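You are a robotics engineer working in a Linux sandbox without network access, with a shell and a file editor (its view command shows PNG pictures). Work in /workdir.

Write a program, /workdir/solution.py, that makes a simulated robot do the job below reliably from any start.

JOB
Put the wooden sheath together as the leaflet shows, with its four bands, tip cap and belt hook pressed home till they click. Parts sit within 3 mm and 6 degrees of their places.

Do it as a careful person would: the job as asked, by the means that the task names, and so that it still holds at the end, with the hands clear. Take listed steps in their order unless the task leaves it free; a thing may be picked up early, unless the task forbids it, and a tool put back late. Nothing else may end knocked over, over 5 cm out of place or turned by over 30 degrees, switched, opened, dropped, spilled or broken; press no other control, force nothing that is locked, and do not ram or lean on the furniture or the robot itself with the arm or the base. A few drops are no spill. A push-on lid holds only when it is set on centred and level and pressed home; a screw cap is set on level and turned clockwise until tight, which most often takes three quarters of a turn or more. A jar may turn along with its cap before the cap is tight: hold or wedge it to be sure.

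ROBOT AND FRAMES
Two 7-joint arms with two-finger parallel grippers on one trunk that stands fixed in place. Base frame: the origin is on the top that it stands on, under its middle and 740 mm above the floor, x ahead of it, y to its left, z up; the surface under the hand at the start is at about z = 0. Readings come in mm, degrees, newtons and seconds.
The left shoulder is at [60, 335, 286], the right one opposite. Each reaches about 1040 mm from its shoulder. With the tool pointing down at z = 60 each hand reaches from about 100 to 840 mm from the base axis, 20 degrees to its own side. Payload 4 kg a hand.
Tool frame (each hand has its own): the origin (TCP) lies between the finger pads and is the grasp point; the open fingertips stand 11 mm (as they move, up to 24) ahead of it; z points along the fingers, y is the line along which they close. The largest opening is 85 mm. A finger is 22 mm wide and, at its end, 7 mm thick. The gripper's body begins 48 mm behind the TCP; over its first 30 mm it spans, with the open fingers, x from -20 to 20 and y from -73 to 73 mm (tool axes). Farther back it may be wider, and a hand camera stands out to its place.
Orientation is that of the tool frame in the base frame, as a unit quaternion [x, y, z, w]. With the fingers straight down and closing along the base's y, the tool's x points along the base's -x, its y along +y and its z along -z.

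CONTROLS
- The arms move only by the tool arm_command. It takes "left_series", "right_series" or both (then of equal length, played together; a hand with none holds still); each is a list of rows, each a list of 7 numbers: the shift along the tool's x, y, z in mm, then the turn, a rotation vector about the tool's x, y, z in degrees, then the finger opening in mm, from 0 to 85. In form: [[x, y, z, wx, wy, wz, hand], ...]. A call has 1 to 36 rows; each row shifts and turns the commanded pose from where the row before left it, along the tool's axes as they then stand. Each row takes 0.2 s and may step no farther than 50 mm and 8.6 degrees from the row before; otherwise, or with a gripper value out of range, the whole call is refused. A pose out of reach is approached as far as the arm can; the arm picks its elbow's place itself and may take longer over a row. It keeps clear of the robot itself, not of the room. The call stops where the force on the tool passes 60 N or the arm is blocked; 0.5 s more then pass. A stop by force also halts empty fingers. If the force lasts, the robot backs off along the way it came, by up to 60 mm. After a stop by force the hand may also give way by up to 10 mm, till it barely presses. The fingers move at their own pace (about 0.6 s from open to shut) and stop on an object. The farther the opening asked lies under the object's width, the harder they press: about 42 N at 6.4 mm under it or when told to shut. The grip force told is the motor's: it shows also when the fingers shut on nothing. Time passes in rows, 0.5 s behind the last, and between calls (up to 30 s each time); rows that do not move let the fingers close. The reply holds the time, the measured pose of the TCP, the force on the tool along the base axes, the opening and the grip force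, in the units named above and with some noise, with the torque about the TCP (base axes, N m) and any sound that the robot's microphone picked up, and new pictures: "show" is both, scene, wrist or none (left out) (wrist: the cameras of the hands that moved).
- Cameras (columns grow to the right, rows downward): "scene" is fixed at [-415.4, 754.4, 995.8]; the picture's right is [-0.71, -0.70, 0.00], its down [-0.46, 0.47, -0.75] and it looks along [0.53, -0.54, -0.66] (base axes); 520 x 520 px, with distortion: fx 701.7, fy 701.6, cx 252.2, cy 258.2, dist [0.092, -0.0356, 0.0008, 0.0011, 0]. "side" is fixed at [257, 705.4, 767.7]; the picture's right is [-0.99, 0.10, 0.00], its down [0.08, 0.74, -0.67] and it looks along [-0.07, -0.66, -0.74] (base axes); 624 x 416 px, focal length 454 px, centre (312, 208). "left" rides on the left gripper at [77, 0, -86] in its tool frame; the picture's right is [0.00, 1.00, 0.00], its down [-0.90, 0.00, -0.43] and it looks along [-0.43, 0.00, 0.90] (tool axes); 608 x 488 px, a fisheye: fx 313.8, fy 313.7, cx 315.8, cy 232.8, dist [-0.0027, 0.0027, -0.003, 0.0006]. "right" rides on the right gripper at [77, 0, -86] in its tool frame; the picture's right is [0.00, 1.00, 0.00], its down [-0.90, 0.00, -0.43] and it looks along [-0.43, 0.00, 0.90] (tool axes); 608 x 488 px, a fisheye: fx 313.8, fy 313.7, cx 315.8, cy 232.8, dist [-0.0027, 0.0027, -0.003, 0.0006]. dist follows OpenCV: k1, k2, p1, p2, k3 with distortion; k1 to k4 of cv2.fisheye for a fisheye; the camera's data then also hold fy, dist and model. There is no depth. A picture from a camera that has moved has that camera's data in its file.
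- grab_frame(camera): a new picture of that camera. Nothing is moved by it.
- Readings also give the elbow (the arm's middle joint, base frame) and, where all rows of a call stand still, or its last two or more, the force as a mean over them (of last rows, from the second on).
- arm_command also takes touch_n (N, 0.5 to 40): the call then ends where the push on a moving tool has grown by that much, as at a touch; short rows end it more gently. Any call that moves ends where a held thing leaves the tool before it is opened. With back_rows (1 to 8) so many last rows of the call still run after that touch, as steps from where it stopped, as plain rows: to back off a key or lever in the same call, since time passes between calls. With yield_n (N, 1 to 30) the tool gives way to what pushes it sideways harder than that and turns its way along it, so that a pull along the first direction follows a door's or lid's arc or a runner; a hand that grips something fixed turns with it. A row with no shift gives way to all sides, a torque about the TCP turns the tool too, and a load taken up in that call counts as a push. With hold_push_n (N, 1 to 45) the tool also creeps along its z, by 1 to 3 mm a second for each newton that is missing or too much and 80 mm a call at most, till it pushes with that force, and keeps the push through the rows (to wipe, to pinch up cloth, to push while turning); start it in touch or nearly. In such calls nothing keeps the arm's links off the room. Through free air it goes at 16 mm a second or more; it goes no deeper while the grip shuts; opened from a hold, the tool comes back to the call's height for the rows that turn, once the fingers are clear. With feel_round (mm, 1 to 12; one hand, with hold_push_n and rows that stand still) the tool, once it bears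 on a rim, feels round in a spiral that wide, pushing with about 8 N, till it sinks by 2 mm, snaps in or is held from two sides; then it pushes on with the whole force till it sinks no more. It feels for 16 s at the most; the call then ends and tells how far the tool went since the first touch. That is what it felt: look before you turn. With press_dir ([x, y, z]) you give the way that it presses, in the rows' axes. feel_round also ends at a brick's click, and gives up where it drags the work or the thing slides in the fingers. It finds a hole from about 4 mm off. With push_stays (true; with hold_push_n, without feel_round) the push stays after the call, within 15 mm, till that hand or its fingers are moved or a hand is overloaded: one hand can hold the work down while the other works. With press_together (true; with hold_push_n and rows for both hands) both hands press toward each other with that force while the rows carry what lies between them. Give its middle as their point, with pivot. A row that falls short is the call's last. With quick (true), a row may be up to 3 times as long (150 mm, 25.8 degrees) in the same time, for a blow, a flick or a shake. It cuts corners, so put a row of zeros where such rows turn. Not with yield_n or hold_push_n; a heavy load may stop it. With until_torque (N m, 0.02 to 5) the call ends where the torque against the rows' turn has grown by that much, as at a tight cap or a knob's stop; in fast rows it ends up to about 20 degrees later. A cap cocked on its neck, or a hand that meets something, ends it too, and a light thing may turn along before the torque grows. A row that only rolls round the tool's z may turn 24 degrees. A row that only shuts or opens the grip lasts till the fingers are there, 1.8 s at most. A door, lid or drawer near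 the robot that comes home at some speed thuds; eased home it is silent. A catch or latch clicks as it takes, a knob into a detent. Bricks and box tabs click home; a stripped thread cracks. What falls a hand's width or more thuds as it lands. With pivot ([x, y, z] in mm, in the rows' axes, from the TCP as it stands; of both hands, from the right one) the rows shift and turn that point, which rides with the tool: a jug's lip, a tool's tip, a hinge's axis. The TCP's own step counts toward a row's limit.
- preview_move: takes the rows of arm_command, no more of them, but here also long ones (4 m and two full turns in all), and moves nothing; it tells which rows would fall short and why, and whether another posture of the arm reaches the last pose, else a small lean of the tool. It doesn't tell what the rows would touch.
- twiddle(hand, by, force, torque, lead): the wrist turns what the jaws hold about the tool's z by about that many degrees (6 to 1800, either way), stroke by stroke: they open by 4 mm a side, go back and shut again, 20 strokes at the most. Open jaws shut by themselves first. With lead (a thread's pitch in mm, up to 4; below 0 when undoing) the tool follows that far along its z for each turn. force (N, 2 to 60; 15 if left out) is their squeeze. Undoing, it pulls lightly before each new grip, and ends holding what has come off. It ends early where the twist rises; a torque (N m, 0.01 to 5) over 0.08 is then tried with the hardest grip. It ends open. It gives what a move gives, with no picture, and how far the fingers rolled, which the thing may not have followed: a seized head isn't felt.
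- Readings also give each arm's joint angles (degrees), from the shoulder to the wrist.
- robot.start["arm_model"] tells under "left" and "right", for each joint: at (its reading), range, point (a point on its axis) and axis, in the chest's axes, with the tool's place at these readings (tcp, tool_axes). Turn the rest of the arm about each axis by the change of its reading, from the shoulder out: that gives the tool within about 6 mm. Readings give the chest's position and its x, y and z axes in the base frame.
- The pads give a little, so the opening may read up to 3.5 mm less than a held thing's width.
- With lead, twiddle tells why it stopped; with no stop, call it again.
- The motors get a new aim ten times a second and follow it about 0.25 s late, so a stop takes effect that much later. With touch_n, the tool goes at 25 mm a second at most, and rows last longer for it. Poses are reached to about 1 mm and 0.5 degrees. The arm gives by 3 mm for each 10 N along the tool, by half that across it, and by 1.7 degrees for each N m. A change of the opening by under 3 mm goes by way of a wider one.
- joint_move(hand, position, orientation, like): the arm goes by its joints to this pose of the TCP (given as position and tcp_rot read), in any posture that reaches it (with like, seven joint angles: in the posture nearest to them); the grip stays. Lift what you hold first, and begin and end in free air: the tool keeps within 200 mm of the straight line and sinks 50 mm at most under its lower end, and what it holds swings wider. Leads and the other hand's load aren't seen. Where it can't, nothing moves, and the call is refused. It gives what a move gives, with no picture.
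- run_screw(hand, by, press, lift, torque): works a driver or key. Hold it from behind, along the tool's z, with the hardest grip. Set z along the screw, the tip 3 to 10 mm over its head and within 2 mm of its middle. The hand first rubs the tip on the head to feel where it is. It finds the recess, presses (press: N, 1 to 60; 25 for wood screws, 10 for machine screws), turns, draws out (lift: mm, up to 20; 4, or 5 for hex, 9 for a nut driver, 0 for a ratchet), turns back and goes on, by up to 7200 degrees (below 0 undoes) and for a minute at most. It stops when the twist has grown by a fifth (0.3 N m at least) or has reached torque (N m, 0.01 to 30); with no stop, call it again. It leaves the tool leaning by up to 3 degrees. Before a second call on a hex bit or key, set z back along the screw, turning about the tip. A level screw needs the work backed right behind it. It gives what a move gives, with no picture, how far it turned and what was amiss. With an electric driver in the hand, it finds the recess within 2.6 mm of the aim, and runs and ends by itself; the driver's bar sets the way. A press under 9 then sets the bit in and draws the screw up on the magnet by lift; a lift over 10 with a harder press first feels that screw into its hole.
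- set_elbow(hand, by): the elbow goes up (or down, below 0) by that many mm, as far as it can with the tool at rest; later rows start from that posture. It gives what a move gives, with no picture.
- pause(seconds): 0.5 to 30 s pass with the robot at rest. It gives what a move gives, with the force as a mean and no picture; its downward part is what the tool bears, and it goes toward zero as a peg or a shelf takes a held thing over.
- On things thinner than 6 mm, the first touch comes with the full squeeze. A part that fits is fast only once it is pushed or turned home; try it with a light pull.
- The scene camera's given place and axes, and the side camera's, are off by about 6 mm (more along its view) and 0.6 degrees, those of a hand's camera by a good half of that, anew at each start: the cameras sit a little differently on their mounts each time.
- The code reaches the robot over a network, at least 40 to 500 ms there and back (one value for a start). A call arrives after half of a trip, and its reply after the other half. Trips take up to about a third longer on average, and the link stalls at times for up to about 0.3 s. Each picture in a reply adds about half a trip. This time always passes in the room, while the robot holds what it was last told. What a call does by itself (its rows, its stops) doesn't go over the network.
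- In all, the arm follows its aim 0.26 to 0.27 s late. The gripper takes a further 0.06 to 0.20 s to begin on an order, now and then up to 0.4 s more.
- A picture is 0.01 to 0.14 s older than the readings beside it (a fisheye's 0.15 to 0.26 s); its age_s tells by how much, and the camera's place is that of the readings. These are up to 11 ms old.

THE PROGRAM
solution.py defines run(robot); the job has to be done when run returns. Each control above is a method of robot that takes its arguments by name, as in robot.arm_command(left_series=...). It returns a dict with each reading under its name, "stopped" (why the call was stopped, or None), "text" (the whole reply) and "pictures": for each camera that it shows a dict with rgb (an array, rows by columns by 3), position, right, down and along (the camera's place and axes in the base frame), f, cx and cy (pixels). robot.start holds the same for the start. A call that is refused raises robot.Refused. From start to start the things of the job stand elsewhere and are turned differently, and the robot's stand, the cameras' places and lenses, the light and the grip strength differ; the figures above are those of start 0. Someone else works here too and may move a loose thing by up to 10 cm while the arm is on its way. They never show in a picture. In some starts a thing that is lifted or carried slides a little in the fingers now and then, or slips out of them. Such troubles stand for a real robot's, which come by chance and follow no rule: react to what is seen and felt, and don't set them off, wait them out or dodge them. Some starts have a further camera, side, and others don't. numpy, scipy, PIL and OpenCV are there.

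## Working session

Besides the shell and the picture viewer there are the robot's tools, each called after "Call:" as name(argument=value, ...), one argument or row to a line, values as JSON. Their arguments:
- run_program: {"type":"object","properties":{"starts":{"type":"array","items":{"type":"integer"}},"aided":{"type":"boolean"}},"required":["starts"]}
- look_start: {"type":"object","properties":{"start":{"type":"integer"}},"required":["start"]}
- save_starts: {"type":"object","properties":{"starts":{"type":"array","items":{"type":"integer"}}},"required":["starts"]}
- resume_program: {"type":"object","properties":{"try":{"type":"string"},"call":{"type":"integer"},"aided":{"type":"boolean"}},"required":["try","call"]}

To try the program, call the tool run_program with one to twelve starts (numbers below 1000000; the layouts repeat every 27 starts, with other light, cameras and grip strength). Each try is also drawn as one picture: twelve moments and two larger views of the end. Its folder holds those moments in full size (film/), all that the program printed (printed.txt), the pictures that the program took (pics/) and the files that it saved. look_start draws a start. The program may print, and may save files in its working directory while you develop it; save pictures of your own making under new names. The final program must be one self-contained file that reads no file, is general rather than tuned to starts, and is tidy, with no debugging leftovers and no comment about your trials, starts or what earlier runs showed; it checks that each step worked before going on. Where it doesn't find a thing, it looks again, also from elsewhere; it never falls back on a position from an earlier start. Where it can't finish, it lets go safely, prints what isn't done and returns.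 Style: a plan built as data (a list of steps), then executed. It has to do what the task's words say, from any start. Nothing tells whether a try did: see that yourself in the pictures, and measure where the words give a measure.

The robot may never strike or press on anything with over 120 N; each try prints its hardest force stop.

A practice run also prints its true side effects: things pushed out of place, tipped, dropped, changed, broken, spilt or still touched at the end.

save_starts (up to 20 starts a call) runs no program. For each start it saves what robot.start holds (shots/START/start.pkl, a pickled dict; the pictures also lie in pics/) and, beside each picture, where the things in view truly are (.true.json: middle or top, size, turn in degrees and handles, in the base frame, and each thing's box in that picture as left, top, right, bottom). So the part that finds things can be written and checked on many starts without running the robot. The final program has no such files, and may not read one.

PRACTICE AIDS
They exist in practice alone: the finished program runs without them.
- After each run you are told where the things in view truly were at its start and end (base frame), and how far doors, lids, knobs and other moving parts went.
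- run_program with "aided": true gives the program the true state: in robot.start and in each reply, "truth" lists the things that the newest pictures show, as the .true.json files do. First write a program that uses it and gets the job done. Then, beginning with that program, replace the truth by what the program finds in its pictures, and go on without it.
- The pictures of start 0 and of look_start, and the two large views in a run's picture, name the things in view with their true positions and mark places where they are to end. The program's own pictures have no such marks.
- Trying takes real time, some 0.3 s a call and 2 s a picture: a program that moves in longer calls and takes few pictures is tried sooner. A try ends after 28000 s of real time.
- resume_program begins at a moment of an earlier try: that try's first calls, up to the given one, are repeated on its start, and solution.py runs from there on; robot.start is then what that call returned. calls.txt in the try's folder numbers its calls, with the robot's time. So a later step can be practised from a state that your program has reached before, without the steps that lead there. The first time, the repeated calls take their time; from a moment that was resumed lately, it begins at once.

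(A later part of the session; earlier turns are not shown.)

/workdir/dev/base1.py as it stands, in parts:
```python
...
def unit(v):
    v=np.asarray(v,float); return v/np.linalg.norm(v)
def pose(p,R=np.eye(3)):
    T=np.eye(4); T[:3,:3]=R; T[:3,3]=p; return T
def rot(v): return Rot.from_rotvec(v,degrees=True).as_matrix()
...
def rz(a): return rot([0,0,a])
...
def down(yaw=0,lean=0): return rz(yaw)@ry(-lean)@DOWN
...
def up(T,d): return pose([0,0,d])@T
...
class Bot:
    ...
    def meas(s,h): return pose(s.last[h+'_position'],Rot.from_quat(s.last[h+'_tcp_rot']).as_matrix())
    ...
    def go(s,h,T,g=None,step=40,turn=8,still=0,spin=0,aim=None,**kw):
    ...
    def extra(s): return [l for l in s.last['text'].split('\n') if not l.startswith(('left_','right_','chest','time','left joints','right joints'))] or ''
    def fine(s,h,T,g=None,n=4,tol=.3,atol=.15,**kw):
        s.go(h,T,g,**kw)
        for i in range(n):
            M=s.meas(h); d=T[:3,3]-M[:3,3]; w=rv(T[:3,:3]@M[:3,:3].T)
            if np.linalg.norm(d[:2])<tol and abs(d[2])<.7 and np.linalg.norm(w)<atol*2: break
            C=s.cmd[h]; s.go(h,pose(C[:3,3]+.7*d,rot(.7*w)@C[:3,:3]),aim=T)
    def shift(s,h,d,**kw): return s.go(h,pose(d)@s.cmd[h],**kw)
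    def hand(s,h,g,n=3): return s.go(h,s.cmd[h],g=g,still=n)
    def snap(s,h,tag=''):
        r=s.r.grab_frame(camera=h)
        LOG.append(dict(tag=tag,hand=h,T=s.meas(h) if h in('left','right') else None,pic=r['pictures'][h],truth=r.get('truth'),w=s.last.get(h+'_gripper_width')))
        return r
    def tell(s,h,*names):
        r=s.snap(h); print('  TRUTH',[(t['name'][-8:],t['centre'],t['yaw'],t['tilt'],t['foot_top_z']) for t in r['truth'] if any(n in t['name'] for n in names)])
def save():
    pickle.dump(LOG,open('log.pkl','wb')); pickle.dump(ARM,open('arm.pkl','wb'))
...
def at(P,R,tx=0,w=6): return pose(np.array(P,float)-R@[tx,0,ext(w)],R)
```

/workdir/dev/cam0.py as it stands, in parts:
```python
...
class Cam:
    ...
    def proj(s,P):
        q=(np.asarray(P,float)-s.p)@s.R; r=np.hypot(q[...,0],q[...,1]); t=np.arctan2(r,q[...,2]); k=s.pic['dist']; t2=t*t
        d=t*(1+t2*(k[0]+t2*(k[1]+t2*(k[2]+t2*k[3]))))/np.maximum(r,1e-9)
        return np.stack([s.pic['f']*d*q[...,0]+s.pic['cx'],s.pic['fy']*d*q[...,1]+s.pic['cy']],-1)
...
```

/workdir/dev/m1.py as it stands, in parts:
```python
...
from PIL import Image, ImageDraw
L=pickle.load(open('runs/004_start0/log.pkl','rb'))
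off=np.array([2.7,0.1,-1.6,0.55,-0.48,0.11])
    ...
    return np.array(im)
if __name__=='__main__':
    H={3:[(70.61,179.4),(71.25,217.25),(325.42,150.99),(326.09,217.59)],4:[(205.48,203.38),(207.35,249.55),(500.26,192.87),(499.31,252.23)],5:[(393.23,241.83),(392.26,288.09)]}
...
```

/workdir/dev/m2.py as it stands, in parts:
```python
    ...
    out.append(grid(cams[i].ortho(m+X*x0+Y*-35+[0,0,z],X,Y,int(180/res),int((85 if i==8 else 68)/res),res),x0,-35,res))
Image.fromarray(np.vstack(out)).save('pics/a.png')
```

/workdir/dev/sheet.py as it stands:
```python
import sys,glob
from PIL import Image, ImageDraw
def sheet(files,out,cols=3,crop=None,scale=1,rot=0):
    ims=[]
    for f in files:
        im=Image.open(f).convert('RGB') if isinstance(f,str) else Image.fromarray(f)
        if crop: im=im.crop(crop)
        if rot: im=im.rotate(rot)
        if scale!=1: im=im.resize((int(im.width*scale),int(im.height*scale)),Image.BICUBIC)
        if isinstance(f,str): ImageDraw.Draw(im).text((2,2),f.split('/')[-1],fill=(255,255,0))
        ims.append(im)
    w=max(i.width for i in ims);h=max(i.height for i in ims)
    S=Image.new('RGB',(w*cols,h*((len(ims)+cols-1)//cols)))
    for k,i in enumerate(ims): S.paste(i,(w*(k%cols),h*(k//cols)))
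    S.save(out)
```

Call:
resume_program(
  try="007_start0",
  call=84,
  aided=true,
)

```text
start 0: the program ran to its end; ended at 145 s after 24 calls; force stops 0; side effects: none; picture: runs/008_start0/film.png
truly, at the start (base frame, mm): sheath back middle [226.0, 129.0, 6.0], turned -103.0 degrees; carved sheath front middle [353.0, 75.0, 9.0], turned -89.0 degrees; sheath peg middle [38.0, 203.0, 8.0], turned -44.0 degrees; sheath peg middle [145.0, 79.0, 8.0], turned -145.0 degrees; sheath peg middle [244.0, 305.0, 3.0], turned -151.0 degrees; sheath peg middle [215.0, 176.0, 19.0], turned 76.0 degrees; brass band middle [380.0, -199.0, 16.0], turned 70.0 degrees; brass band middle [229.0, -82.0, 15.0], turned -101.0 degrees; brass band middle [100.0, -129.0, 14.0], turned -100.0 degrees; brass band middle [269.0, -124.0, 13.0], turned -116.0 degrees; brass tip cap middle [188.0, -330.0, 12.0], turned 101.0 degrees; belt hook middle [436.0, 366.0, 14.0], turned 112.0 degrees; sheath leaflet middle [564.0, 93.0, 133.0], turned -81.0 degrees
truly, at the end (base frame, mm): sheath back middle [227.0, 127.0, 6.0], turned -104.0 degrees; carved sheath front middle [353.0, 75.0, 9.0], turned -89.0 degrees; sheath peg middle [197.0, 256.0, 12.0], turned -44.0 degrees; sheath peg middle [206.0, 59.0, 12.0], turned -145.0 degrees; sheath peg middle [241.0, 248.0, 14.0], turned 0.0 degrees; sheath peg middle [235.0, 59.0, 12.0], turned 75.0 degrees; brass band middle [380.0, -199.0, 16.0], turned 70.0 degrees; brass band middle [229.0, -82.0, 15.0], turned -101.0 degrees; brass band middle [100.0, -129.0, 14.0], turned -100.0 degrees; brass band middle [269.0, -124.0, 13.0], turned -116.0 degrees; brass tip cap middle [188.0, -330.0, 12.0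], turned 101.0 degrees; belt hook middle [436.0, 366.0, 14.0], turned 112.0 degrees; sheath leaflet middle [564.0, 93.0, 133.0], turned -81.0 degrees
.0 q7 3.1 t 118.8 
r [241.1 258.6  49.6] err [ 1.2  1.  -0.1] [ 0.1 -0.2 -0. ] F [0.2, 0.2, 0.0] M [-0.01, -0.01, 0.0] w 6.0 q7 3.4 t 119.7 
r [238.2 258.9  46.6] err [ 0.2  0.7 -0.5] [ 0.  -0.2 -0. ] F [0.2, 0.0, -0.3] M [0.01, 0.01, 0.0] w 6.0 q7 3.0 t 120.5 
r [239.3 257.9  46.8] err [ 1.3 -0.3 -0.3] [ 0.  0. -0.] F [0.2, 0.2, 0.4] M [0.0, -0.02, -0.01] w 6.0 q7 3.1 t 121.4 
r [237.7 258.   46.9] err [-0.3 -0.2 -0.2] [ 0.  -0.2 -0. ] F [0.0, 0.0, -0.4] M [0.0, -0.02, 0.01] w 6.0 q7 3.0 t 122.2 
r [237.7 258.1  47.8] err [-0.3 -0.1  0.7] [ 0.  0. -0.] F [0.6, -0.1, 0.6] M [0.02, 0.01, 0.02] w 6.0 q7 3.0 t 123.0 
r [237.7 258.5  43. ] err [0.5 0.4 9.3] [ 0.  -0.2 -0. ] F [-0.3, -0.8, 0.9] M [-0.04, -0.01, -0.01] w 6.0 q7 3.0 t 125.0 ['stopped in row 7 (right hand): the force on the tool changed']
r [237.7 258.6  43. ] err [0.  0.1 0. ] [0. 0. 0.] F [-0.2, 0.7, 0.0] M [0.01, 0.01, 0.0] w 14.0 q7 3.0 t 126.6 
r [237.2 258.1  83.3] err [-0.5 -0.4  0.3] [0.2 0.  0. ] F [-0.8, -0.1, 0.2] M [-0.03, 0.0, -0.01] w 14.0 q7 3.7 t 127.4 
  TRUTH [('eath peg', [197.0, 256.0, 12.0], -44.0, 0, [4.0, 20.0]), ('eath peg', [206.0, 59.0, 12.0], -145.0, 0, [4.0, 20.0]), ('eath peg', [241.0, 248.0, 14.0], 0.0, 90, [10.0, 18.0]), ('eath peg', [235.0, 59.0, 12.0], 75.0, 0, [4.0, 20.0])]
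r [237.2 258.3  83.2] err [-0.5 -0.2  0.2] [0. 0. 0.] F [0.1, 0.3, 0.3] M [-0.01, 0.01, -0.02] w 0.1 q7 3.7 t 129.2 
r [237.7 257.6  47.1] err [-0.3 -0.6  0. ] [0.  0.  0.2] F [-0.1, 0.3, 0.0] M [0.02, 0.01, 0.02] w 0.1 q7 3.1 t 130.2 
r [237.9 258.2  46.9] err [-0.1  0.  -0.2] [ 0.  0. -0.] F [0.4, -0.3, -0.1] M [-0.02, 0.0, 0.01] w 0.1 q7 3.2 t 131.1 
r [237.6 259.   39.6] err [-0.6  0.4  8.6] [-0.  -0.2  0.1] F [-2.2, -4.0, 14.2] M [-0.2, 0.01, -0.04] w 0.1 q7 3.0 t 133.3 
r [239.  258.2  70.6] err [ 1.4 -0.8 -9. ] [0.1 0.1 0. ] F [0.5, 0.5, 0.0] M [-0.02, 0.02, 0.0] w 0.1 q7 3.8 t 134.3 
  TRUTH [('eath peg', [197.0, 256.0, 12.0], -44.0, 0, [4.0, 20.0]), ('eath peg', [206.0, 59.0, 12.0], -145.0, 0, [4.0, 20.0]), ('eath peg', [241.0, 248.0, 14.0], 0.0, 90, [10.0, 18.0]), ('eath peg', [235.0, 59.0, 12.0], 75.0, 0, [4.0, 20.0])]
r [ 298.4 -300.1  200.2] err [-1.6 -0.1  0.2] [ 0.2  0.2 -0.4] F [0.3, 0.2, -0.4] M [0.0, 0.04, -0.01] w 84.7 q7 83.3 t 138.2 
l [299.3 300.2 200.4] err [-0.7  0.2  0.4] [0.2 0.1 0. ] F [-0.1, 0.2, -0.3] M [-0.01, 0.03, -0.01] w 84.8 q7 71.6 t 140.6 
l [290.  149.5 100. ] err [ 0.  -0.5  0. ] [0. 0. 0.] F [-0.6, -0.1, -0.6] M [0.0, 0.02, 0.03] w 84.8 q7 103.0 t 144.5
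```

```bash
cd /workdir; cat >> dev/base1.py <<'E'
def still(b,h,n,**kw):
    b.last=b.r.arm_command(**{h+'_series':[[0,0,0,0,0,0,b.grip[h]]]*n},**kw); b.cmd[h]=b.meas(h)
    print('STILL',b.last[h+'_position'],b.last[h+'_force'],b.last['time'],b.extra())
E
cat > dev/e5.py <<'E'
def run(robot):
    b=Bot(robot); h='right'
    try:
        R=down(-90); P=[241,258]; H=[238,258.2]
        b.go(h,at([*P,50],R),g=20); b.fine(h,at([*P,20.5],R),n=2); b.hand(h,0); b.shift(h,[0,0,5])
        b.fine(h,at([*H,23],R),n=3); b.tell(h,'peg')
        b.shift(h,[0,0,-14],step=2,touch_n=3); b.tell(h,'peg','back')
        still(b,h,3,hold_push_n=10,feel_round=3); b.tell(h,'peg','back')
        b.hand(h,14); b.shift(h,[0,0,40]); b.tell(h,'peg')
        b.go(h,pose([300,-300,200],down(-90)),g=85)
        h='left'
        b.go(h,pose([300,300,200],down(90)),g=85)
        b.go(h,pose([290,150,100],down(0,-20)),still=2); b.snap(h)
    finally: save()
E
cat dev/base1.py dev/e5.py > solution.py
```

```text
(no output)
```

Call:
resume_program(
  try="007_start0",
  call=84,
  aided=true,
)

```text
start 0: the program ran to its end; ended at 141 s after 21 calls; force stops 0; side effects: none; picture: runs/009_start0/film.png
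truly, at the start (base frame, mm): sheath back middle [226.0, 129.0, 6.0], turned -103.0 degrees; carved sheath front middle [353.0, 75.0, 9.0], turned -89.0 degrees; sheath peg middle [38.0, 203.0, 8.0], turned -44.0 degrees; sheath peg middle [145.0, 79.0, 8.0], turned -145.0 degrees; sheath peg middle [244.0, 305.0, 3.0], turned -151.0 degrees; sheath peg middle [215.0, 176.0, 19.0], turned 76.0 degrees; brass band middle [380.0, -199.0, 16.0], turned 70.0 degrees; brass band middle [229.0, -82.0, 15.0], turned -101.0 degrees; brass band middle [100.0, -129.0, 14.0], turned -100.0 degrees; brass band middle [269.0, -124.0, 13.0], turned -116.0 degrees; brass tip cap middle [188.0, -330.0, 12.0], turned 101.0 degrees; belt hook middle [436.0, 366.0, 14.0], turned 112.0 degrees; sheath leaflet middle [564.0, 93.0, 133.0], turned -81.0 degrees
truly, at the end (base frame, mm): sheath back middle [226.0, 126.0, 6.0], turned -103.0 degrees; carved sheath front middle [353.0, 75.0, 9.0], turned -89.0 degrees; sheath peg middle [196.0, 254.0, 12.0], turned -44.0 degrees; sheath peg middle [205.0, 57.0, 12.0], turned -145.0 degrees; sheath peg middle [238.0, 255.0, 12.0], turned 109.0 degrees; sheath peg middle [235.0, 58.0, 12.0], turned 75.0 degrees; brass band middle [380.0, -199.0, 16.0], turned 70.0 degrees; brass band middle [229.0, -82.0, 15.0], turned -101.0 degrees; brass band middle [100.0, -129.0, 14.0], turned -100.0 degrees; brass band middle [269.0, -124.0, 13.0], turned -116.0 degrees; brass tip cap middle [188.0, -330.0, 12.0], turned 101.0 degrees; belt hook middle [436.0, 366.0, 14.0], turned 112.0 degrees; sheath leaflet middle [564.0, 93.0, 133.0], turned -81.0 degrees
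0.04, 0.0] w 20.1 q7 3.3 t 116.3 
r [241.6 258.   43.9] err [ 0.6  0.  -0.7] [ 0.  0. -0.] F [-0.3, -0.4, 1.0] M [0.01, 0.03, 0.01] w 20.1 q7 3.3 t 117.1 
r [241.6 257.8  44.9] err [1.3 0.1 0.4] [-0.1 -0.1  0. ] F [-0.1, 0.3, -0.3] M [0.0, -0.02, -0.01] w 5.9 q7 3.3 t 119.0 
r [241.7 257.9  48.9] err [ 1.4  0.2 -0.6] [-0.1 -0.1  0. ] F [-0.1, -0.5, 0.5] M [0.01, -0.02, 0.02] w 5.9 q7 3.4 t 119.8 
r [239.3 258.6  46.5] err [ 1.3  0.4 -0.6] [-0.2 -0.  -0. ] F [0.0, -0.4, -0.3] M [0.03, 0.01, 0.01] w 5.9 q7 3.1 t 120.7 
r [237.7 258.3  47.1] err [-0.3  0.1  0. ] [ 0.  -0.2 -0. ] F [-0.2, 0.6, 0.6] M [0.0, 0.01, -0.01] w 5.9 q7 3.0 t 121.5 
r [237.8 258.1  47.1] err [-0.2 -0.1  0. ] [ 0.  0. -0.] F [-0.1, -0.5, 0.1] M [0.01, 0.0, -0.01] w 5.9 q7 3.0 t 122.3 
  TRUTH [('eath peg', [197.0, 256.0, 12.0], -44.0, 0, [4.0, 20.0]), ('eath peg', [238.0, 259.0, 22.0], 109.0, 179, [14.0, 30.0])]
r [238.4 257.7  44.8] err [ 1.1 -0.1 11.4] [-0.1 -0.1  0. ] F [1.3, -0.3, 0.4] M [-0.03, 0.0, 0.02] w 5.9 q7 3.0 t 123.9 ['stopped in row 4 (right hand): the force on the tool changed']
  TRUTH [('ath back', [227.0, 127.0, 6.0], -155.0, 90, [0.0, 11.0]), ('eath peg', [197.0, 256.0, 12.0], -44.0, 0, [4.0, 20.0]), ('eath peg', [238.0, 259.0, 19.0], 109.0, 179, [11.0, 27.0])]
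STILL [237.5, 253.7, 37.6] [-0.8, 0.1, 0.6] 128.4 ['the right tool went since the first touch: [-0.8, -4.2, -7.0]', 'stopped in row 3 (right hand): it sank and bears again, or is held from two sides; the commanded pose is now the measured one']
  TRUTH [('ath back', [226.0, 126.0, 6.0], -155.0, 90, [0.0, 11.0]), ('eath peg', [196.0, 254.0, 12.0], -44.0, 0, [4.0, 20.0]), ('eath peg', [238.0, 255.0, 12.0], 109.0, 179, [4.0, 20.0])]
r [237.5 253.9  37.6] err [0.  0.2 0. ] [0. 0. 0.] F [0.0, 0.2, -0.4] M [0.01, 0.02, -0.03] w 14.0 q7 2.7 t 130.2 
r [237.2 254.4  76.8] err [-0.3  0.7 -0.8] [0. 0. 0.] F [0.3, 0.3, -0.2] M [0.0, -0.02, -0.01] w 14.0 q7 3.4 t 131.1 
  TRUTH [('eath peg', [196.0, 254.0, 12.0], -44.0, 0, [4.0, 20.0]), ('eath peg', [238.0, 255.0, 12.0], 109.0, 180, [4.0, 20.0]), ('eath peg', [235.0, 58.0, 12.0], 75.0, 0, [4.0, 20.0])]
r [ 299.3 -301.5  199.1] err [-0.7 -1.5 -0.9] [ 0.4 -0.2 -0. ] F [-0.5, -1.0, 0.2] M [0.06, -0.01, -0.01] w 85.3 q7 84.6 t 134.9 
l [299.  300.  199.6] err [-1.   0.  -0.4] [ 0.1 -0.1 -0.2] F [-0.3, 0.0, 0.2] M [-0.02, 0.02, 0.01] w 85.2 q7 71.8 t 137.3 
l [290.  150.9 100.5] err [0.  0.9 0.5] [ 0.1 -0.1 -0.1] F [0.7, 0.3, 0.3] M [0.0, -0.02, 0.01] w 85.2 q7 103.1 t 141.1
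```

```bash
cd /workdir; cat > dev/fit0.py <<'E'
import sys; sys.path.insert(0,'dev')
from cam0 import *
from base1 import pose,rot,rv,rz,unit
from PIL import Image, ImageDraw
SECT=[(0,70,29,28.3,18.5,18.5),(70,135,27,26.2,17.3,17),(135,200,25,23.7,15.7,15.2),(200,260,22.3,20.8,13.9,13.4),(260,315,19.5,17.5,12.2,11.6),(315,335,16.3,13.3,10.2,8.8)]
def half(front,S=SECT):
    out=[]
    for x0,x1,w0,w1,h0,h1 in S:
        if not front: h0=h1=11
        out.append(np.array([(x,s*w,z) for x,w,h in((x0,w0,h0),(x1,w1,h1)) for s in(-1,1) for z in(0,h)],float))
    h=18.5 if front else 11
    for poly in([(0,20),(-7,41.5),(-4.5,44),(12,34.2),(12,20)],[(12,20),(12,34.2),(29,28.7),(29,20)]):
        out.append(np.array([(x,y,z) for x,y in poly for z in(0,h)],float))
    return out
def silhouette(cam,pieces,T,gap=2.5):
    eye=T[:3,:3].T@(cam.p-T[:3,3]); allv=np.vstack(pieces)-eye; c=unit((allv/np.linalg.norm(allv,axis=1)[:,None]).mean(0))
    a=unit(np.cross(c,[.31,.83,.46])); B=np.stack([a,np.cross(c,a)],1)
    flat=lambda P:((P-eye)@B)/np.maximum((P-eye)@c,1)[:,None]
    P=[];D=[];own=[];hulls=[]
    for k,V in enumerate(pieces):
        q=flat(V); i=cv2.convexHull((q*1000).astype(np.float32),returnPoints=False)[:,0]; j=np.roll(i,-1)
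        e=q[j]-q[i]; n=np.stack([e[:,1],-e[:,0]],1); n/=np.linalg.norm(n,axis=1)[:,None]+1e-12; hulls.append((n,(n*q[i]).sum(1)))
        for u,v in zip(i,j):
            d=V[v]-V[u]; m=int(np.ceil(np.linalg.norm(e[list(i).index(u)])*np.linalg.norm(V[u]-eye)/gap))
            if m: P.append(V[u]+d*((np.arange(m)+.5)/m)[:,None]); D.append(np.tile(unit(d),(m,1))); own+=[k]*m
    P=np.vstack(P);D=np.vstack(D);own=np.array(own); q=flat(P); keep=np.ones(len(P),bool)
    for k,(n,o) in enumerate(hulls): keep&=~(((q@n.T-o).max(1)<.002)&(own!=k))
    return P[keep],D[keep]
def xf(T,P): return P@T[:3,:3].T+T[:3,3]
def edges(cam,img,P,D,T,reach):
    W=xf(T,P); uv=cam.proj(W); t=cam.proj(W+D@T[:3,:3].T*.1)-uv; t/=np.linalg.norm(t,axis=1)[:,None]; n=np.stack([t[:,1],-t[:,0]],1)
    s=np.arange(-reach-1,reach+1.01,.5); g=uv[:,None]+n[:,None]*s[:,None]
    pr=sum(cv2.remap(img,(g+k*t[:,None]).astype(np.float32),None,cv2.INTER_CUBIC,borderMode=cv2.BORDER_REPLICATE) for k in(-1,0,1))/3
    d=pr[:,:-2]-pr[:,2:]; s=s[1:-1]; k=np.clip((d*np.exp(-.5*(s/reach)**2)).argmax(1),1,len(s)-2); r=np.arange(len(P))
    a,b,c=d[r,k-1],d[r,k],d[r,k+1]; sub=np.clip(.25*(a-c)/np.minimum(a-2*b+c,-1e-6),-.5,.5)
    ok=(uv[:,0]>5)&(uv[:,0]<600)&(uv[:,1]>5)&(uv[:,1]<480)&(b>0)
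    return uv+n*(s[k]+sub)[:,None],n,b*ok
def woodimg(cam): return cv2.GaussianBlur(cam.rgb.astype(np.float32)@np.float32([1,.5,-.7]),(0,0),.6)
def step(T,x): return T@pose(x[:3],rot(x[3:]))
def fit(cams,pieces,T,sig,feat=woodimg,reaches=(10,6,3,2,2),vis=None):
    sig=np.array(sig,float); T0=T; x=np.zeros(6); imgs=[feat(c) for c in cams]
    for reach in reaches:
        T=step(T0,x); obs=[]
        for c,img in zip(cams,imgs):
            P,D=silhouette(c,pieces,T); e,n,b=edges(c,img,P,D,T,reach)
            if vis: b=b*vis(c,xf(T,P))
            w=np.clip(b/np.percentile(b[b>0],60),0,1); obs.append((c,P,e,n,w))
        res=lambda x:np.concatenate([((c.proj(xf(step(T0,x),P))-e)*n).sum(1) for c,P,e,n,w in obs]); w=np.concatenate([o[4] for o in obs])
        for _ in range(4):
            r=res(x); J=np.stack([(res(x+d)-r)/1e-3 for d in np.eye(6)*1e-3],1); ww=w**2/(1+(r/(.15*reach))**2)
            x=x-np.linalg.solve((J.T*ww)@J+np.diag(1/sig**2),(J.T*ww)@r+x/sig**2)
    return step(T0,x),obs,res(x),w
def draw(cam,pieces,T,scale=2):
    im=Image.fromarray(cam.rgb).resize((608*scale,488*scale),Image.BICUBIC); d=ImageDraw.Draw(im)
    P,D=silhouette(cam,pieces,T)
    for u,v in (cam.proj(xf(T,P))+.5)*scale: d.point((u,v),fill=(0,0,255)); d.point((u+1,v),fill=(0,255,255))
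    return im
FLAT=[30,30,.01,.001,.001,10]
def show(T): return 'p %s yaw %.2f tilt %s'%(T[:3,3].round(2),np.degrees(np.arctan2(T[1,0],T[0,0])),np.degrees(T[2,:2]).round(2))
OFFL=np.array([2.7,0.1,-1.6,0.55,-0.48,0.11])
if __name__=='__main__':
    L=pickle.load(open('runs/004_start0/log.pkl','rb')); cams=[Cam(l['pic'],OFFL) for l in L if l['hand']=='left']
    for i in(3,4,5):
        T,obs,r,w=fit([cams[i]],half(0),pose([216,293,0],rz(-89.2)),FLAT); print(show(T),np.median(abs(r[w>.5])))
    for i in(6,7,8):
        T,obs,r,w=fit([cams[i]],half(1),pose([342.5,239,0],rz(-89.2)),FLAT); print(show(T),np.median(abs(r[w>.5])))
    c=Cam(pickle.load(open('runs/009_start0/log.pkl','rb'))[-1]['pic'],OFFL)
    T,obs,r,w=fit([c],half(0),pose([216,290,0],rz(-89.2)),FLAT); print(show(T),np.median(abs(r[w>.5])))
    draw(c,half(0),T).crop((0,250,1216,600)).save('pics/a.png')
E
python3 dev/fit0.py
```

```text
p [216.47 292.94  -0.  ] yaw -89.25 tilt [-0.  0.] 0.32331891383102623
p [216.2  292.92  -0.  ] yaw -89.23 tilt [-0. -0.] 0.306210367509011
p [217.   293.02  -0.  ] yaw -89.18 tilt [-0.  0.] 0.6210482193163278
p [341.55 240.39  -0.  ] yaw -89.08 tilt [-0. -0.] 0.4167012793644148
p [342.46 241.59  -0.  ] yaw -89.06 tilt [-0. -0.] 0.4644945901386144
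p [342.54 237.9   -0.  ] yaw -89.01 tilt [-0. -0.] 0.6267582870482893
p [216.12 289.94  -0.  ] yaw -89.19 tilt [-0. -0.] 0.3308774704390302
```

View /workdir/pics/a.png

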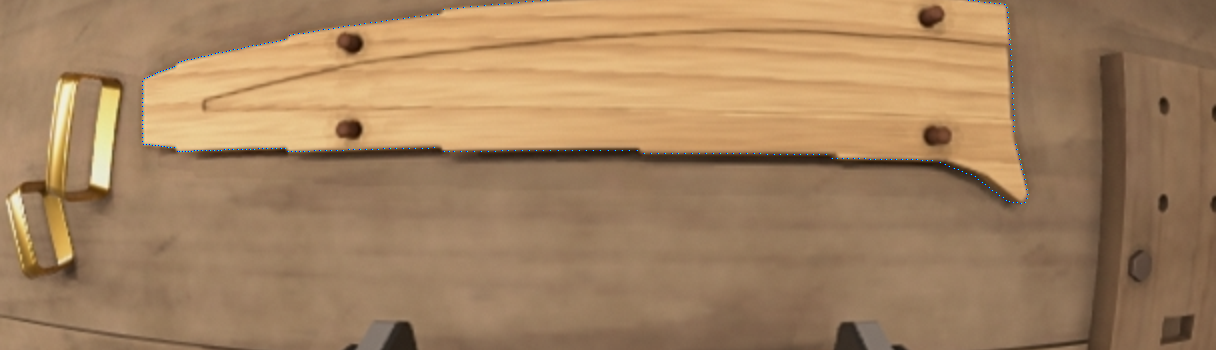

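```bash
cd /workdir; cat > dev/e6.py <<'E'
def run(robot):
    b=Bot(robot); h='left'
    try:
        F=pose([342.4,239.3,0],rz(-89.06)); B=pose([216.1,289.9,0],rz(-89.19))
        G=at([150,0,3],down(180),0,50)
        b.go(h,up(F@G,60),g=70); b.fine(h,F@G,n=3); b.hand(h,0); G=np.linalg.inv(F)@b.meas(h); G[1,3]=0; print(G)
        b.shift(h,[0,0,50],still=3); print(b.last['left_mean force']); b.tell(h,'front')
        T=up(B,11)@G
        b.go(h,up(T,35)); b.snap(h); b.fine(h,up(T,12),n=4); b.tell(h,'front','back')
        b.shift(h,[0,0,-16],step=2,touch_n=8); print(b.meas(h)[:3,3]-T[:3,3]); b.tell(h,'front','back')
        for i in range(8):
            b.shift(h,[0,0,-2],still=2)
            if b.last['left_force'][2]>35: break
        print(b.meas(h)[:3,3]-T[:3,3]); b.tell(h,'front','back')
        b.go(h,up(b.meas(h),0.5)); b.shift(h,[0,0,15]); b.tell(h,'front','back')
        b.shift(h,[0,0,-18],step=2,touch_n=8)
        b.hand(h,70); b.shift(h,[0,0,60]); b.tell(h,'front','back','peg')
    finally: save()
E
cat dev/base1.py dev/e6.py > solution.py; tail -2 runs/009_start0/calls.txt
```

```text
104 141.1 s arm_command
105 141.2 s grab_frame
```

Call:
resume_program(
  try="009_start0",
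  call=104,
  aided=true,
)

```text
start 0: the program ran to its end; ended at 176 s after 33 calls; force stops 0; side effects: none; picture: runs/010_start0/film.png
truly, at the start (base frame, mm): sheath back middle [226.0, 129.0, 6.0], turned -103.0 degrees; carved sheath front middle [353.0, 75.0, 9.0], turned -89.0 degrees; sheath peg middle [38.0, 203.0, 8.0], turned -44.0 degrees; sheath peg middle [145.0, 79.0, 8.0], turned -145.0 degrees; sheath peg middle [244.0, 305.0, 3.0], turned -151.0 degrees; sheath peg middle [215.0, 176.0, 19.0], turned 76.0 degrees; brass band middle [380.0, -199.0, 16.0], turned 70.0 degrees; brass band middle [229.0, -82.0, 15.0], turned -101.0 degrees; brass band middle [100.0, -129.0, 14.0], turned -100.0 degrees; brass band middle [269.0, -124.0, 13.0], turned -116.0 degrees; brass tip cap middle [188.0, -330.0, 12.0], turned 101.0 degrees; belt hook middle [436.0, 366.0, 14.0], turned 112.0 degrees; sheath leaflet middle [564.0, 93.0, 133.0], turned -81.0 degrees
truly, at the end (base frame, mm): sheath back middle [226.0, 126.0, 6.0], turned -106.0 degrees; carved sheath front middle [226.0, 125.0, 20.0], turned -89.0 degrees; brass band middle [380.0, -199.0, 16.0], turned 70.0 degrees; brass band middle [229.0, -82.0, 15.0], turned -101.0 degrees; brass band middle [100.0, -129.0, 14.0], turned -100.0 degrees; brass band middle [269.0, -124.0, 13.0], turned -116.0 degrees; brass tip cap middle [188.0, -330.0, 12.0], turned 101.0 degrees; belt hook middle [436.0, 366.0, 14.0], turned 112.0 degrees; sheath leaflet middle [564.0, 93.0, 133.0], turned -81.0 degrees
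 -0.1] F [-0.2, 0.1, 0.5] M [0.04, 0.02, 0.0] w 49.1 q7 -13.0 t 160.9 ['stopped in row 8 (left hand): the force on the tool changed ']
[-0.01943173 -0.69086025  0.1       ]
  TRUTH [('ath back', [226.0, 125.0, 6.0], 6.0, 90, [0.0, 11.0]), ('th front', [226.0, 125.0, 20.0], -89.0, 0, [11.0, 30.0])]
l [218.3 139.1  34.5] err [ 0.1 -0.2  2. ] [0.2 0.  0.2] F [2.0, -1.3, 8.9] M [0.28, 0.14, 0.05] w 49.1 q7 -13.0 t 162.3 
l [218.2 139.1  34.5] err [ 0.  -0.2  4. ] [0.2 0.  0.2] F [1.8, 0.6, 16.9] M [0.11, 0.14, -0.03] w 49.1 q7 -13.1 t 163.6 
l [218.2 139.1  34.4] err [ 0.  -0.2  5.9] [ 0.2 -0.1  0.2] F [1.7, 0.3, 24.0] M [0.21, 0.17, 0.04] w 49.1 q7 -13.3 t 164.8 
l [218.2 139.1  34.4] err [ 0.  -0.2  7.9] [ 0.2 -0.2  0.2] F [1.9, 0.4, 26.6] M [0.17, 0.12, 0.06] w 49.1 q7 -13.6 t 166.0 
l [218.1 139.4  33.7] err [-0.1  0.1  9.2] [ 0.2 -0.4  0. ] F [0.8, -1.0, 32.7] M [0.2, 0.06, 0.01] w 49.1 q7 -14.2 t 167.3 
l [218.3 139.   30.7] err [ 0.2 -0.4 -1. ] [0.2 0.  0. ] F [0.9, -1.6, 30.8] M [0.27, 0.04, 0.02] w 49.1 q7 -14.9 t 168.5 
l [218.1 139.2  30.1] err [ 0.  -0.2  0.4] [-0.1  0.1 -0. ] F [0.4, -0.9, 36.3] M [0.22, 0.23, 0.0] w 49.1 q7 -14.9 t 169.8 
[-0.11943173 -0.79086025 -4.3       ]
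  TRUTH [('ath back', [226.0, 125.0, 6.0], -6.0, 90, [0.0, 11.0]), ('th front', [226.0, 125.0, 20.0], -89.0, 0, [11.0, 30.0])]
l [218.1 139.2  30.1] err [ 0.   0.  -0.5] [0. 0. 0.] F [3.0, 0.4, 35.6] M [0.26, 0.25, 0.0] w 49.1 q7 -14.9 t 170.8 
l [218.3 139.7  36.3] err [ 0.2  0.5 -9.3] [-0.   0.3 -0. ] F [0.7, -0.3, -2.4] M [-0.03, 0.0, 0.0] w 49.1 q7 -12.6 t 171.6 
  TRUTH [('ath back', [226.0, 126.0, 11.0], -146.0, 90, [6.0, 17.0]), ('th front', [226.0, 125.0, 26.0], -89.0, 0, [17.0, 36.0])]
l [218.1 139.6  30.7] err [-0.2 -0.1 12.4] [0. 0. 0.] F [0.5, 0.2, -1.3] M [-0.03, 0.04, 0.01] w 49.1 q7 -14.2 t 173.6 ['stopped in row 6 (left hand): the force on the tool changed ']
l [218.1 139.5  30.7] err [ 0.  -0.1  0. ] [0. 0. 0.] F [-0.6, 0.3, 1.0] M [-0.05, 0.02, 0.0] w 70.3 q7 -14.2 t 175.2 
l [218.6 140.2  89.9] err [ 0.5  0.6 -0.8] [ 0.  -0.2  0. ] F [-0.7, -0.1, 0.4] M [-0.02, -0.02, -0.02] w 70.3 q7 2.6 t 176.3 
  TRUTH [('ath back', [226.0, 126.0, 6.0], -106.0, 90, [0.0, 11.0]), ('th front', [226.0, 125.0, 20.0], -89.0, 0, [11.0, 30.0]), ('eath peg', [196.0, 254.0, 12.0], -44.0, 0, [4.0, 20.0]), ('eath peg', [205.0, 57.0, 12.0], -145.0, 0, [4.0, 20.0]), ('eath peg', [238.0, 254.0, 12.0], 111.0, 180, [4.0, 20.0]), ('eath peg', [235.0, 57.0, 12.0], 80.0, 0, [4.0, 20.0])]
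```

```bash
cd /workdir; grep -vE "^ ?\[" runs/010_start0/printed.txt | cut -c1-150 | head -22; python3 -c "
import pickle
for a in pickle.load(open('runs/010_start0/arm.pkl','rb')):
    print([k for k in a if not k.startswith(('left_','right_','chest','text','stopped','time','left j'))],end='')
import sys,glob; sys.path.insert(0,'dev')
from sheet import *
f=sorted(glob.glob('runs/010_start0/pics/*left.png')); print(len(f))
sheet(f[-7:-3],'pics/a.png',2)
"
```

```text
l [345.1  88.8  83.6] err [ 0.2 -0.5 -0.1] [ 0.1 -0.1  0. ] F [0.1, -0.3, 0.0] M [-0.02, -0.02, -0.04] w 69.9 q7 15.9 t 145.0 
l [345.4  89.3  23.6] err [ 0.5 -0.  -0.1] [ 0.2  0.1 -0. ] F [0.0, 0.5, 0.0] M [-0.02, -0.02, 0.0] w 69.9 q7 9.6 t 146.0 
l [344.8  88.7  24. ] err [-0.1 -0.6  0.3] [ 0.1 -0.1 -0. ] F [0.3, 0.6, -0.5] M [0.04, 0.0, 0.02] w 69.9 q7 9.3 t 146.9 
l [344.8  88.6  24. ] err [-0.1 -0.7  0.3] [ 0.1 -0.1 -0. ] F [0.9, 0.1, -0.3] M [-0.02, 0.04, 0.01] w 69.9 q7 9.3 t 147.7 
l [344.4  90.1  22.7] err [-0.5  0.8 -1. ] [ 0.2  0.  -0. ] F [0.4, 0.3, -0.3] M [-0.01, 0.0, -0.02] w 69.9 q7 9.3 t 148.5 
l [345.1  89.4  23.4] err [ 0.5 -0.9  0.1] [ 0.1 -0.4 -0.1] F [-0.8, 0.4, 0.7] M [0.11, 0.04, 0.03] w 49.1 q7 9.0 t 150.4 
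l [344.4  89.8  73.5] err [-0.2 -0.5  0.2] [ 0.  -0.5 -0.1] F [0.3, 0.1, -1.3] M [-0.01, 0.01, 0.0] w 49.1 q7 14.8 t 152.0 
  TRUTH [('th front', [352.0, 75.0, 59.0], -89.0, 0, [50.0, 68.0])]
l [218.  140.3  69.4] err [-0.2  0.3  0. ] [-0.1 -0.1  0.1] F [-0.3, 0.0, -1.9] M [-0.02, 0.0, 0.0] w 49.1 q7 -2.9 t 153.8 
l [218.8 139.5  46.5] err [ 0.6 -0.5  0.1] [-0.1 -0.1  0.1] F [0.7, 0.3, -1.0] M [0.01, 0.06, 0.0] w 49.1 q7 -9.6 t 155.0 
l [218.3 140.4  45.7] err [ 0.1  0.4 -0.7] [-0.1 -0.1  0.1] F [0.0, -0.4, -1.9] M [-0.05, -0.02, 0.01] w 49.1 q7 -9.9 t 155.9 
l [218.4 140.3  46.8] err [0.2 0.3 0.4] [-0.1 -0.1  0.1] F [0.0, 0.2, -0.6] M [-0.05, 0.01, 0.01] w 49.1 q7 -9.7 t 156.7 
l [218.1 139.3  46.4] err [-0.1 -0.7  0. ] [ 0.4 -0.1 -0.2] F [0.1, -0.3, -1.3] M [-0.01, -0.02, -0.04] w 49.1 q7 -9.5 t 157.6 
l [218.2 139.2  46.5] err [-0.  -0.8  0.1] [ 0.4 -0.1 -0.2] F [0.9, 0.3, -0.7] M [-0.01, 0.01, 0.01] w 49.1 q7 -9.5 t 158.4 
  TRUTH [('ath back', [226.0, 125.0, 6.0], -103.0, 90, [0.0, 11.0]), ('th front', [226.0, 125.0, 32.0], -89.0, 0, [22.0, 43.0])]
l [218.2 139.3  34.5] err [ 0.5 -1.   4. ] [ 0.1 -0.2 -0.1] F [-0.2, 0.1, 0.5] M [0.04, 0.02, 0.0] w 49.1 q7 -13.0 t 160.9 ['stopped in row 8 (left ha
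  TRUTH [('ath back', [226.0, 125.0, 6.0], 6.0, 90, [0.0, 11.0]), ('th front', [226.0, 125.0, 20.0], -89.0, 0, [11.0, 30.0])]
l [218.3 139.1  34.5] err [ 0.1 -0.2  2. ] [0.2 0.  0.2] F [2.0, -1.3, 8.9] M [0.28, 0.14, 0.05] w 49.1 q7 -13.0 t 162.3 
l [218.2 139.1  34.5] err [ 0.  -0.2  4. ] [0.2 0.  0.2] F [1.8, 0.6, 16.9] M [0.11, 0.14, -0.03] w 49.1 q7 -13.1 t 163.6 
l [218.2 139.1  34.4] err [ 0.  -0.2  5.9] [ 0.2 -0.1  0.2] F [1.7, 0.3, 24.0] M [0.21, 0.17, 0.04] w 49.1 q7 -13.3 t 164.8 
l [218.2 139.1  34.4] err [ 0.  -0.2  7.9] [ 0.2 -0.2  0.2] F [1.9, 0.4, 26.6] M [0.17, 0.12, 0.06] w 49.1 q7 -13.6 t 166.0 
l [218.1 139.4  33.7] err [-0.1  0.1  9.2] [ 0.2 -0.4  0. ] F [0.8, -1.0, 32.7] M [0.2, 0.06, 0.01] w 49.1 q7 -14.2 t 167.3 
[][][][][][][][][][][][][][][][][][][][][][][][][][]7
```

View /workdir/pics/a.png

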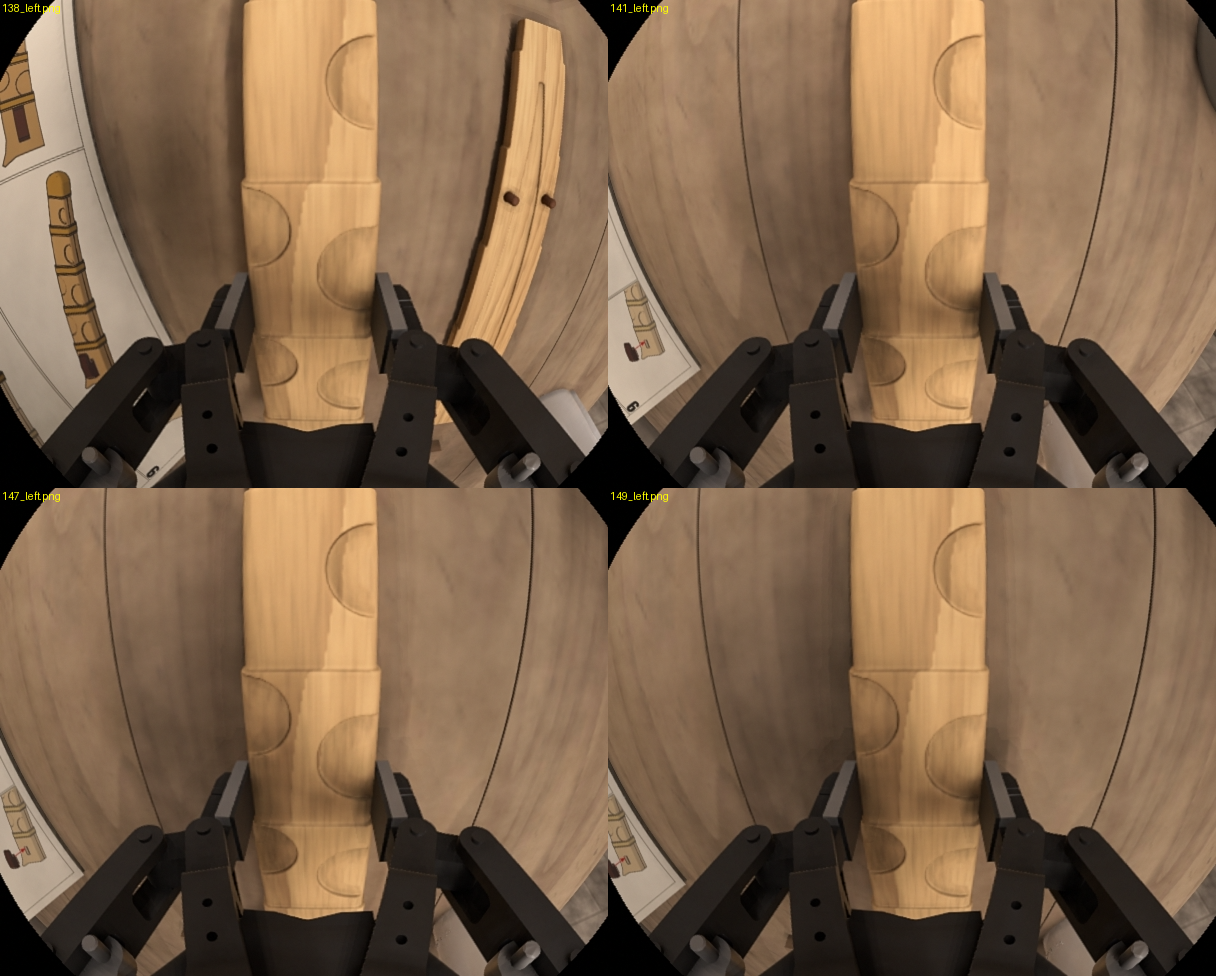

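```bash
cd /workdir; cat > dev/fit1.py <<'E'
import sys; sys.path.insert(0,'dev')
from fit0 import *
def rrect(a,b,r,n=3):
    return np.array([(sx*(a-r)+r*np.cos(t),sy*(b-r)+r*np.sin(t)) for k,(sx,sy) in enumerate(((1,1),(-1,1),(-1,-1),(1,-1))) for t in np.radians(90*k+np.linspace(0,90,n+1))])
def band(w,h,r=5,l=15): return [np.array([(x,y,z) for y,z in rrect(w/2,h/2,r) for x in(-l/2,l/2)])]
def cap(w=36,h=25,l=35):
    return [np.array([(x,y,z) for x,a,b in((0,18,12.5),(4,18,12.5),(20,17,11),(27,14,9),(32,9,6),(35,3,2)) for y,z in rrect(a,b,min(5,b))])]
def brassimg(cam):
    c=cv2.GaussianBlur(cam.rgb.astype(np.float32),(0,0),.6); return (c[...,0]+c[...,1]-2*c[...,2])/(c[...,0]+c[...,1]+30)
if __name__=='__main__':
    L=pickle.load(open('runs/004_start0/log.pkl','rb')); cams=[Cam(l['pic'],OFFL) for l in L if l['hand']=='left']
    ims=[]
    for p,yaw,w,h,v in(((380,-199),-110,58,32,(2,6,7)),((229,-82),-100,53,30,(4,5,6,7)),((100,-129),-105,48,28,(4,5)),((269,-124),-75,43,26,(4,6,7))):
        T,obs,r,ww=fit([cams[i] for i in v],band(w,h),pose([*p,h/2],rz(yaw)),np.array(FLAT)*[1,1,1,1,1,1],brassimg,(6,4,3,2,2)); print(show(T),np.median(abs(r[ww>.5])))
        for i in v[-2:]:
            u,vv=cams[i].proj(T[:3,3])*4; ims.append(np.array(draw(cams[i],band(w,h),T,4).crop((u-190,vv-190,u+190,vv+190))))
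    rc=[Cam(l['pic'],np.array([0,-.5,0,.12,-.26,.12])) for l in L if l['hand']=='right']
    T,obs,r,ww=fit([rc[3]],cap(),pose([193,-313,12.5],rz(-112+40)),FLAT,brassimg,(14,10,6,4,3,2,2)); print(show(T),np.median(abs(r[ww>.5])))
    u,vv=rc[3].proj(T[:3,3])*4; ims.append(np.array(draw(rc[3],cap(),T,4).crop((u-190,vv-190,u+190,vv+190))))
    from sheet import sheet; sheet(ims,'pics/a.png',5)
E
python3 dev/fit1.py
```

```text
p [ 379.91 -198.3    16.  ] yaw -114.59 tilt [ 0. -0.] 0.570274310603283
p [228.68 -81.74  15.  ] yaw -101.53 tilt [0. 0.] 0.5119554640780295
p [ 100.32 -129.78   14.  ] yaw -104.92 tilt [ 0. -0.] 0.4586000453427896
p [ 268.84 -123.72   13.  ] yaw -71.46 tilt [-0.  0.] 0.5856636021849877
p [ 182.49 -315.82   12.5 ] yaw -65.21 tilt [0. 0.] 0.7306732761545118
```

View /workdir/pics/a.png

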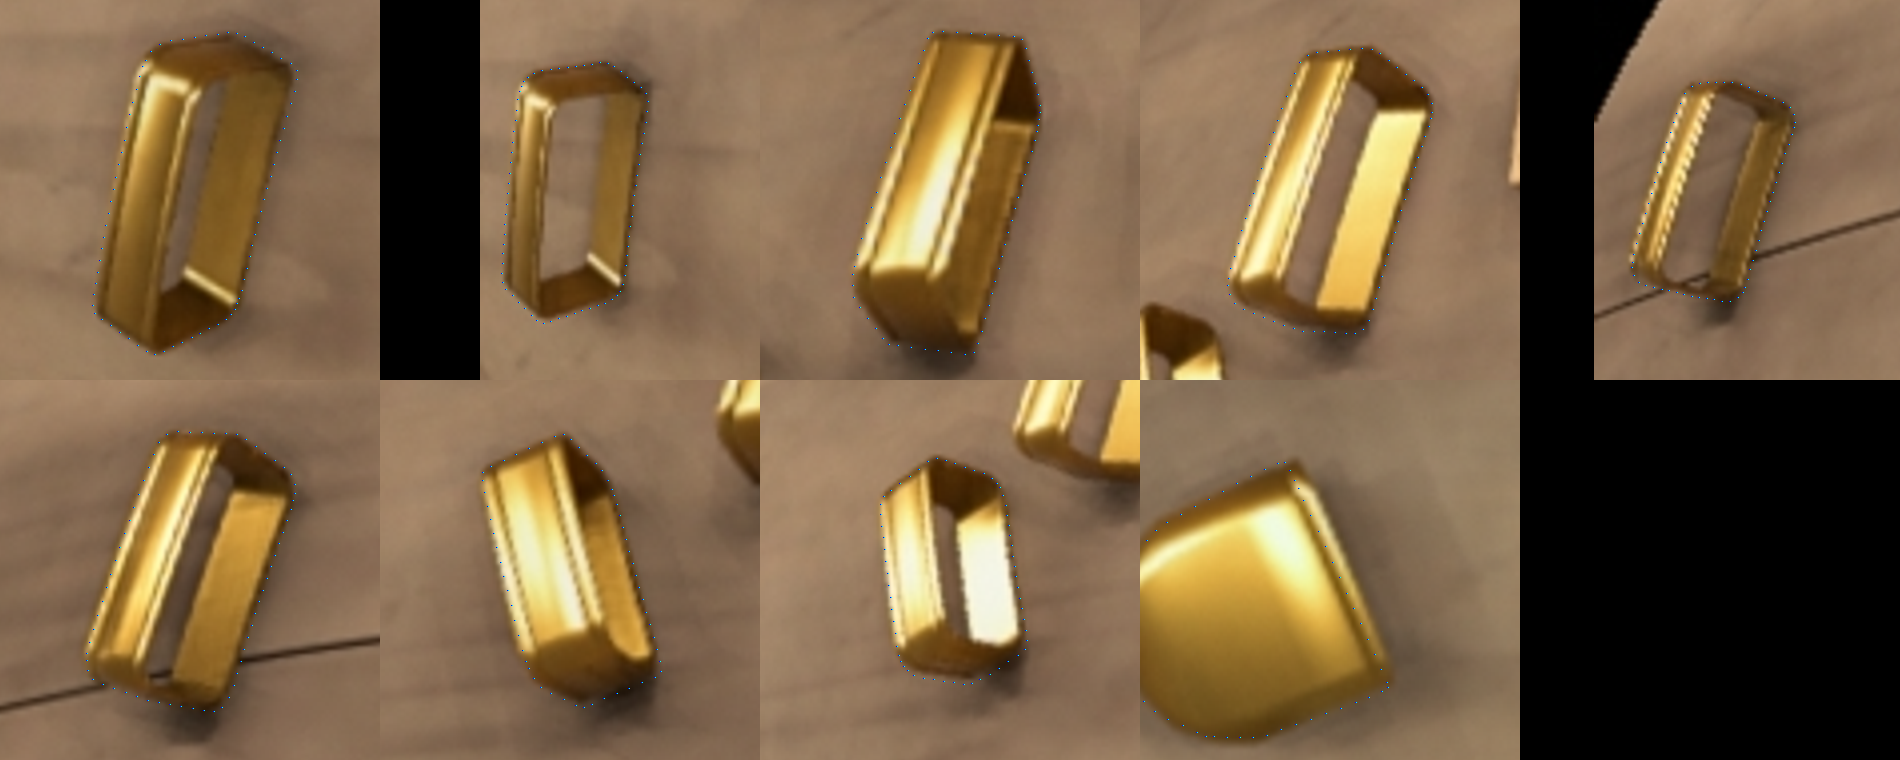

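```bash
cd /workdir; cat > dev/e7.py <<'E'
def run(robot):
    b=Bot(robot); h='left'
    try:
        B=pose([216.1,289.6,0],rz(-89.19))
        G=at([150,0,1.5],down(180),0,50)
        b.go(h,up(B@G,60),g=70); b.fine(h,B@G,n=1); b.hand(h,0); G=np.linalg.inv(B)@b.meas(h); G[1,3]=0
        b.shift(h,[0,0,50]); B=pose([345,190,0],rz(-90)); b.go(h,up(B@G,50)); b.fine(h,up(B@G,4),n=1); b.shift(h,[0,0,-8],step=2,touch_n=5); b.hand(h,70); b.shift(h,[0,0,80]); b.tell(h,'front','back')
        G=at([42,0,1],down(0,25),11,57)
        b.go(h,pose([340,200,160],down(180))); b.go(h,up(B@G,60),g=78); b.fine(h,B@G,n=2); b.snap(h); b.hand(h,0); G=np.linalg.inv(B)@b.meas(h); G[1,3]=0
        b.shift(h,[0,0,60],still=3); print(b.last['left_mean force']); b.tell(h,'front','back')
        W=pose([350,170,60],rz(-90)); b.fine(h,W@G,n=2); b.tell(h,'front','back')
        h='right'
        b.go(h,pose([380,-280,200],down(-180)))
        P=pose([379.9,-198.3,16],rz(-114.6)); K=at([3,0,-9],down(180,25),0,58)
        b.go(h,pose([380,-290,150],down(90)))
        b.go(h,up(P@K,50)@pose([0,0,-30]),g=78); b.go(h,P@K@pose([0,0,-30])); b.fine(h,P@K,n=1); b.snap(h); b.hand(h,0); K=np.linalg.inv(P)@b.meas(h); K[1,3]=0
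        b.shift(h,[0,-10,25]); b.fine(h,W@pose([360,0,12])@K,n=1); b.tell(h,'front','back','band'); b.snap('left'); b.snap('side')
    finally: save()
E
cat dev/base1.py dev/e7.py > solution.py; tail -2 runs/010_start0/calls.txt
```

```text
136 176.3 s arm_command
137 176.4 s grab_frame
```

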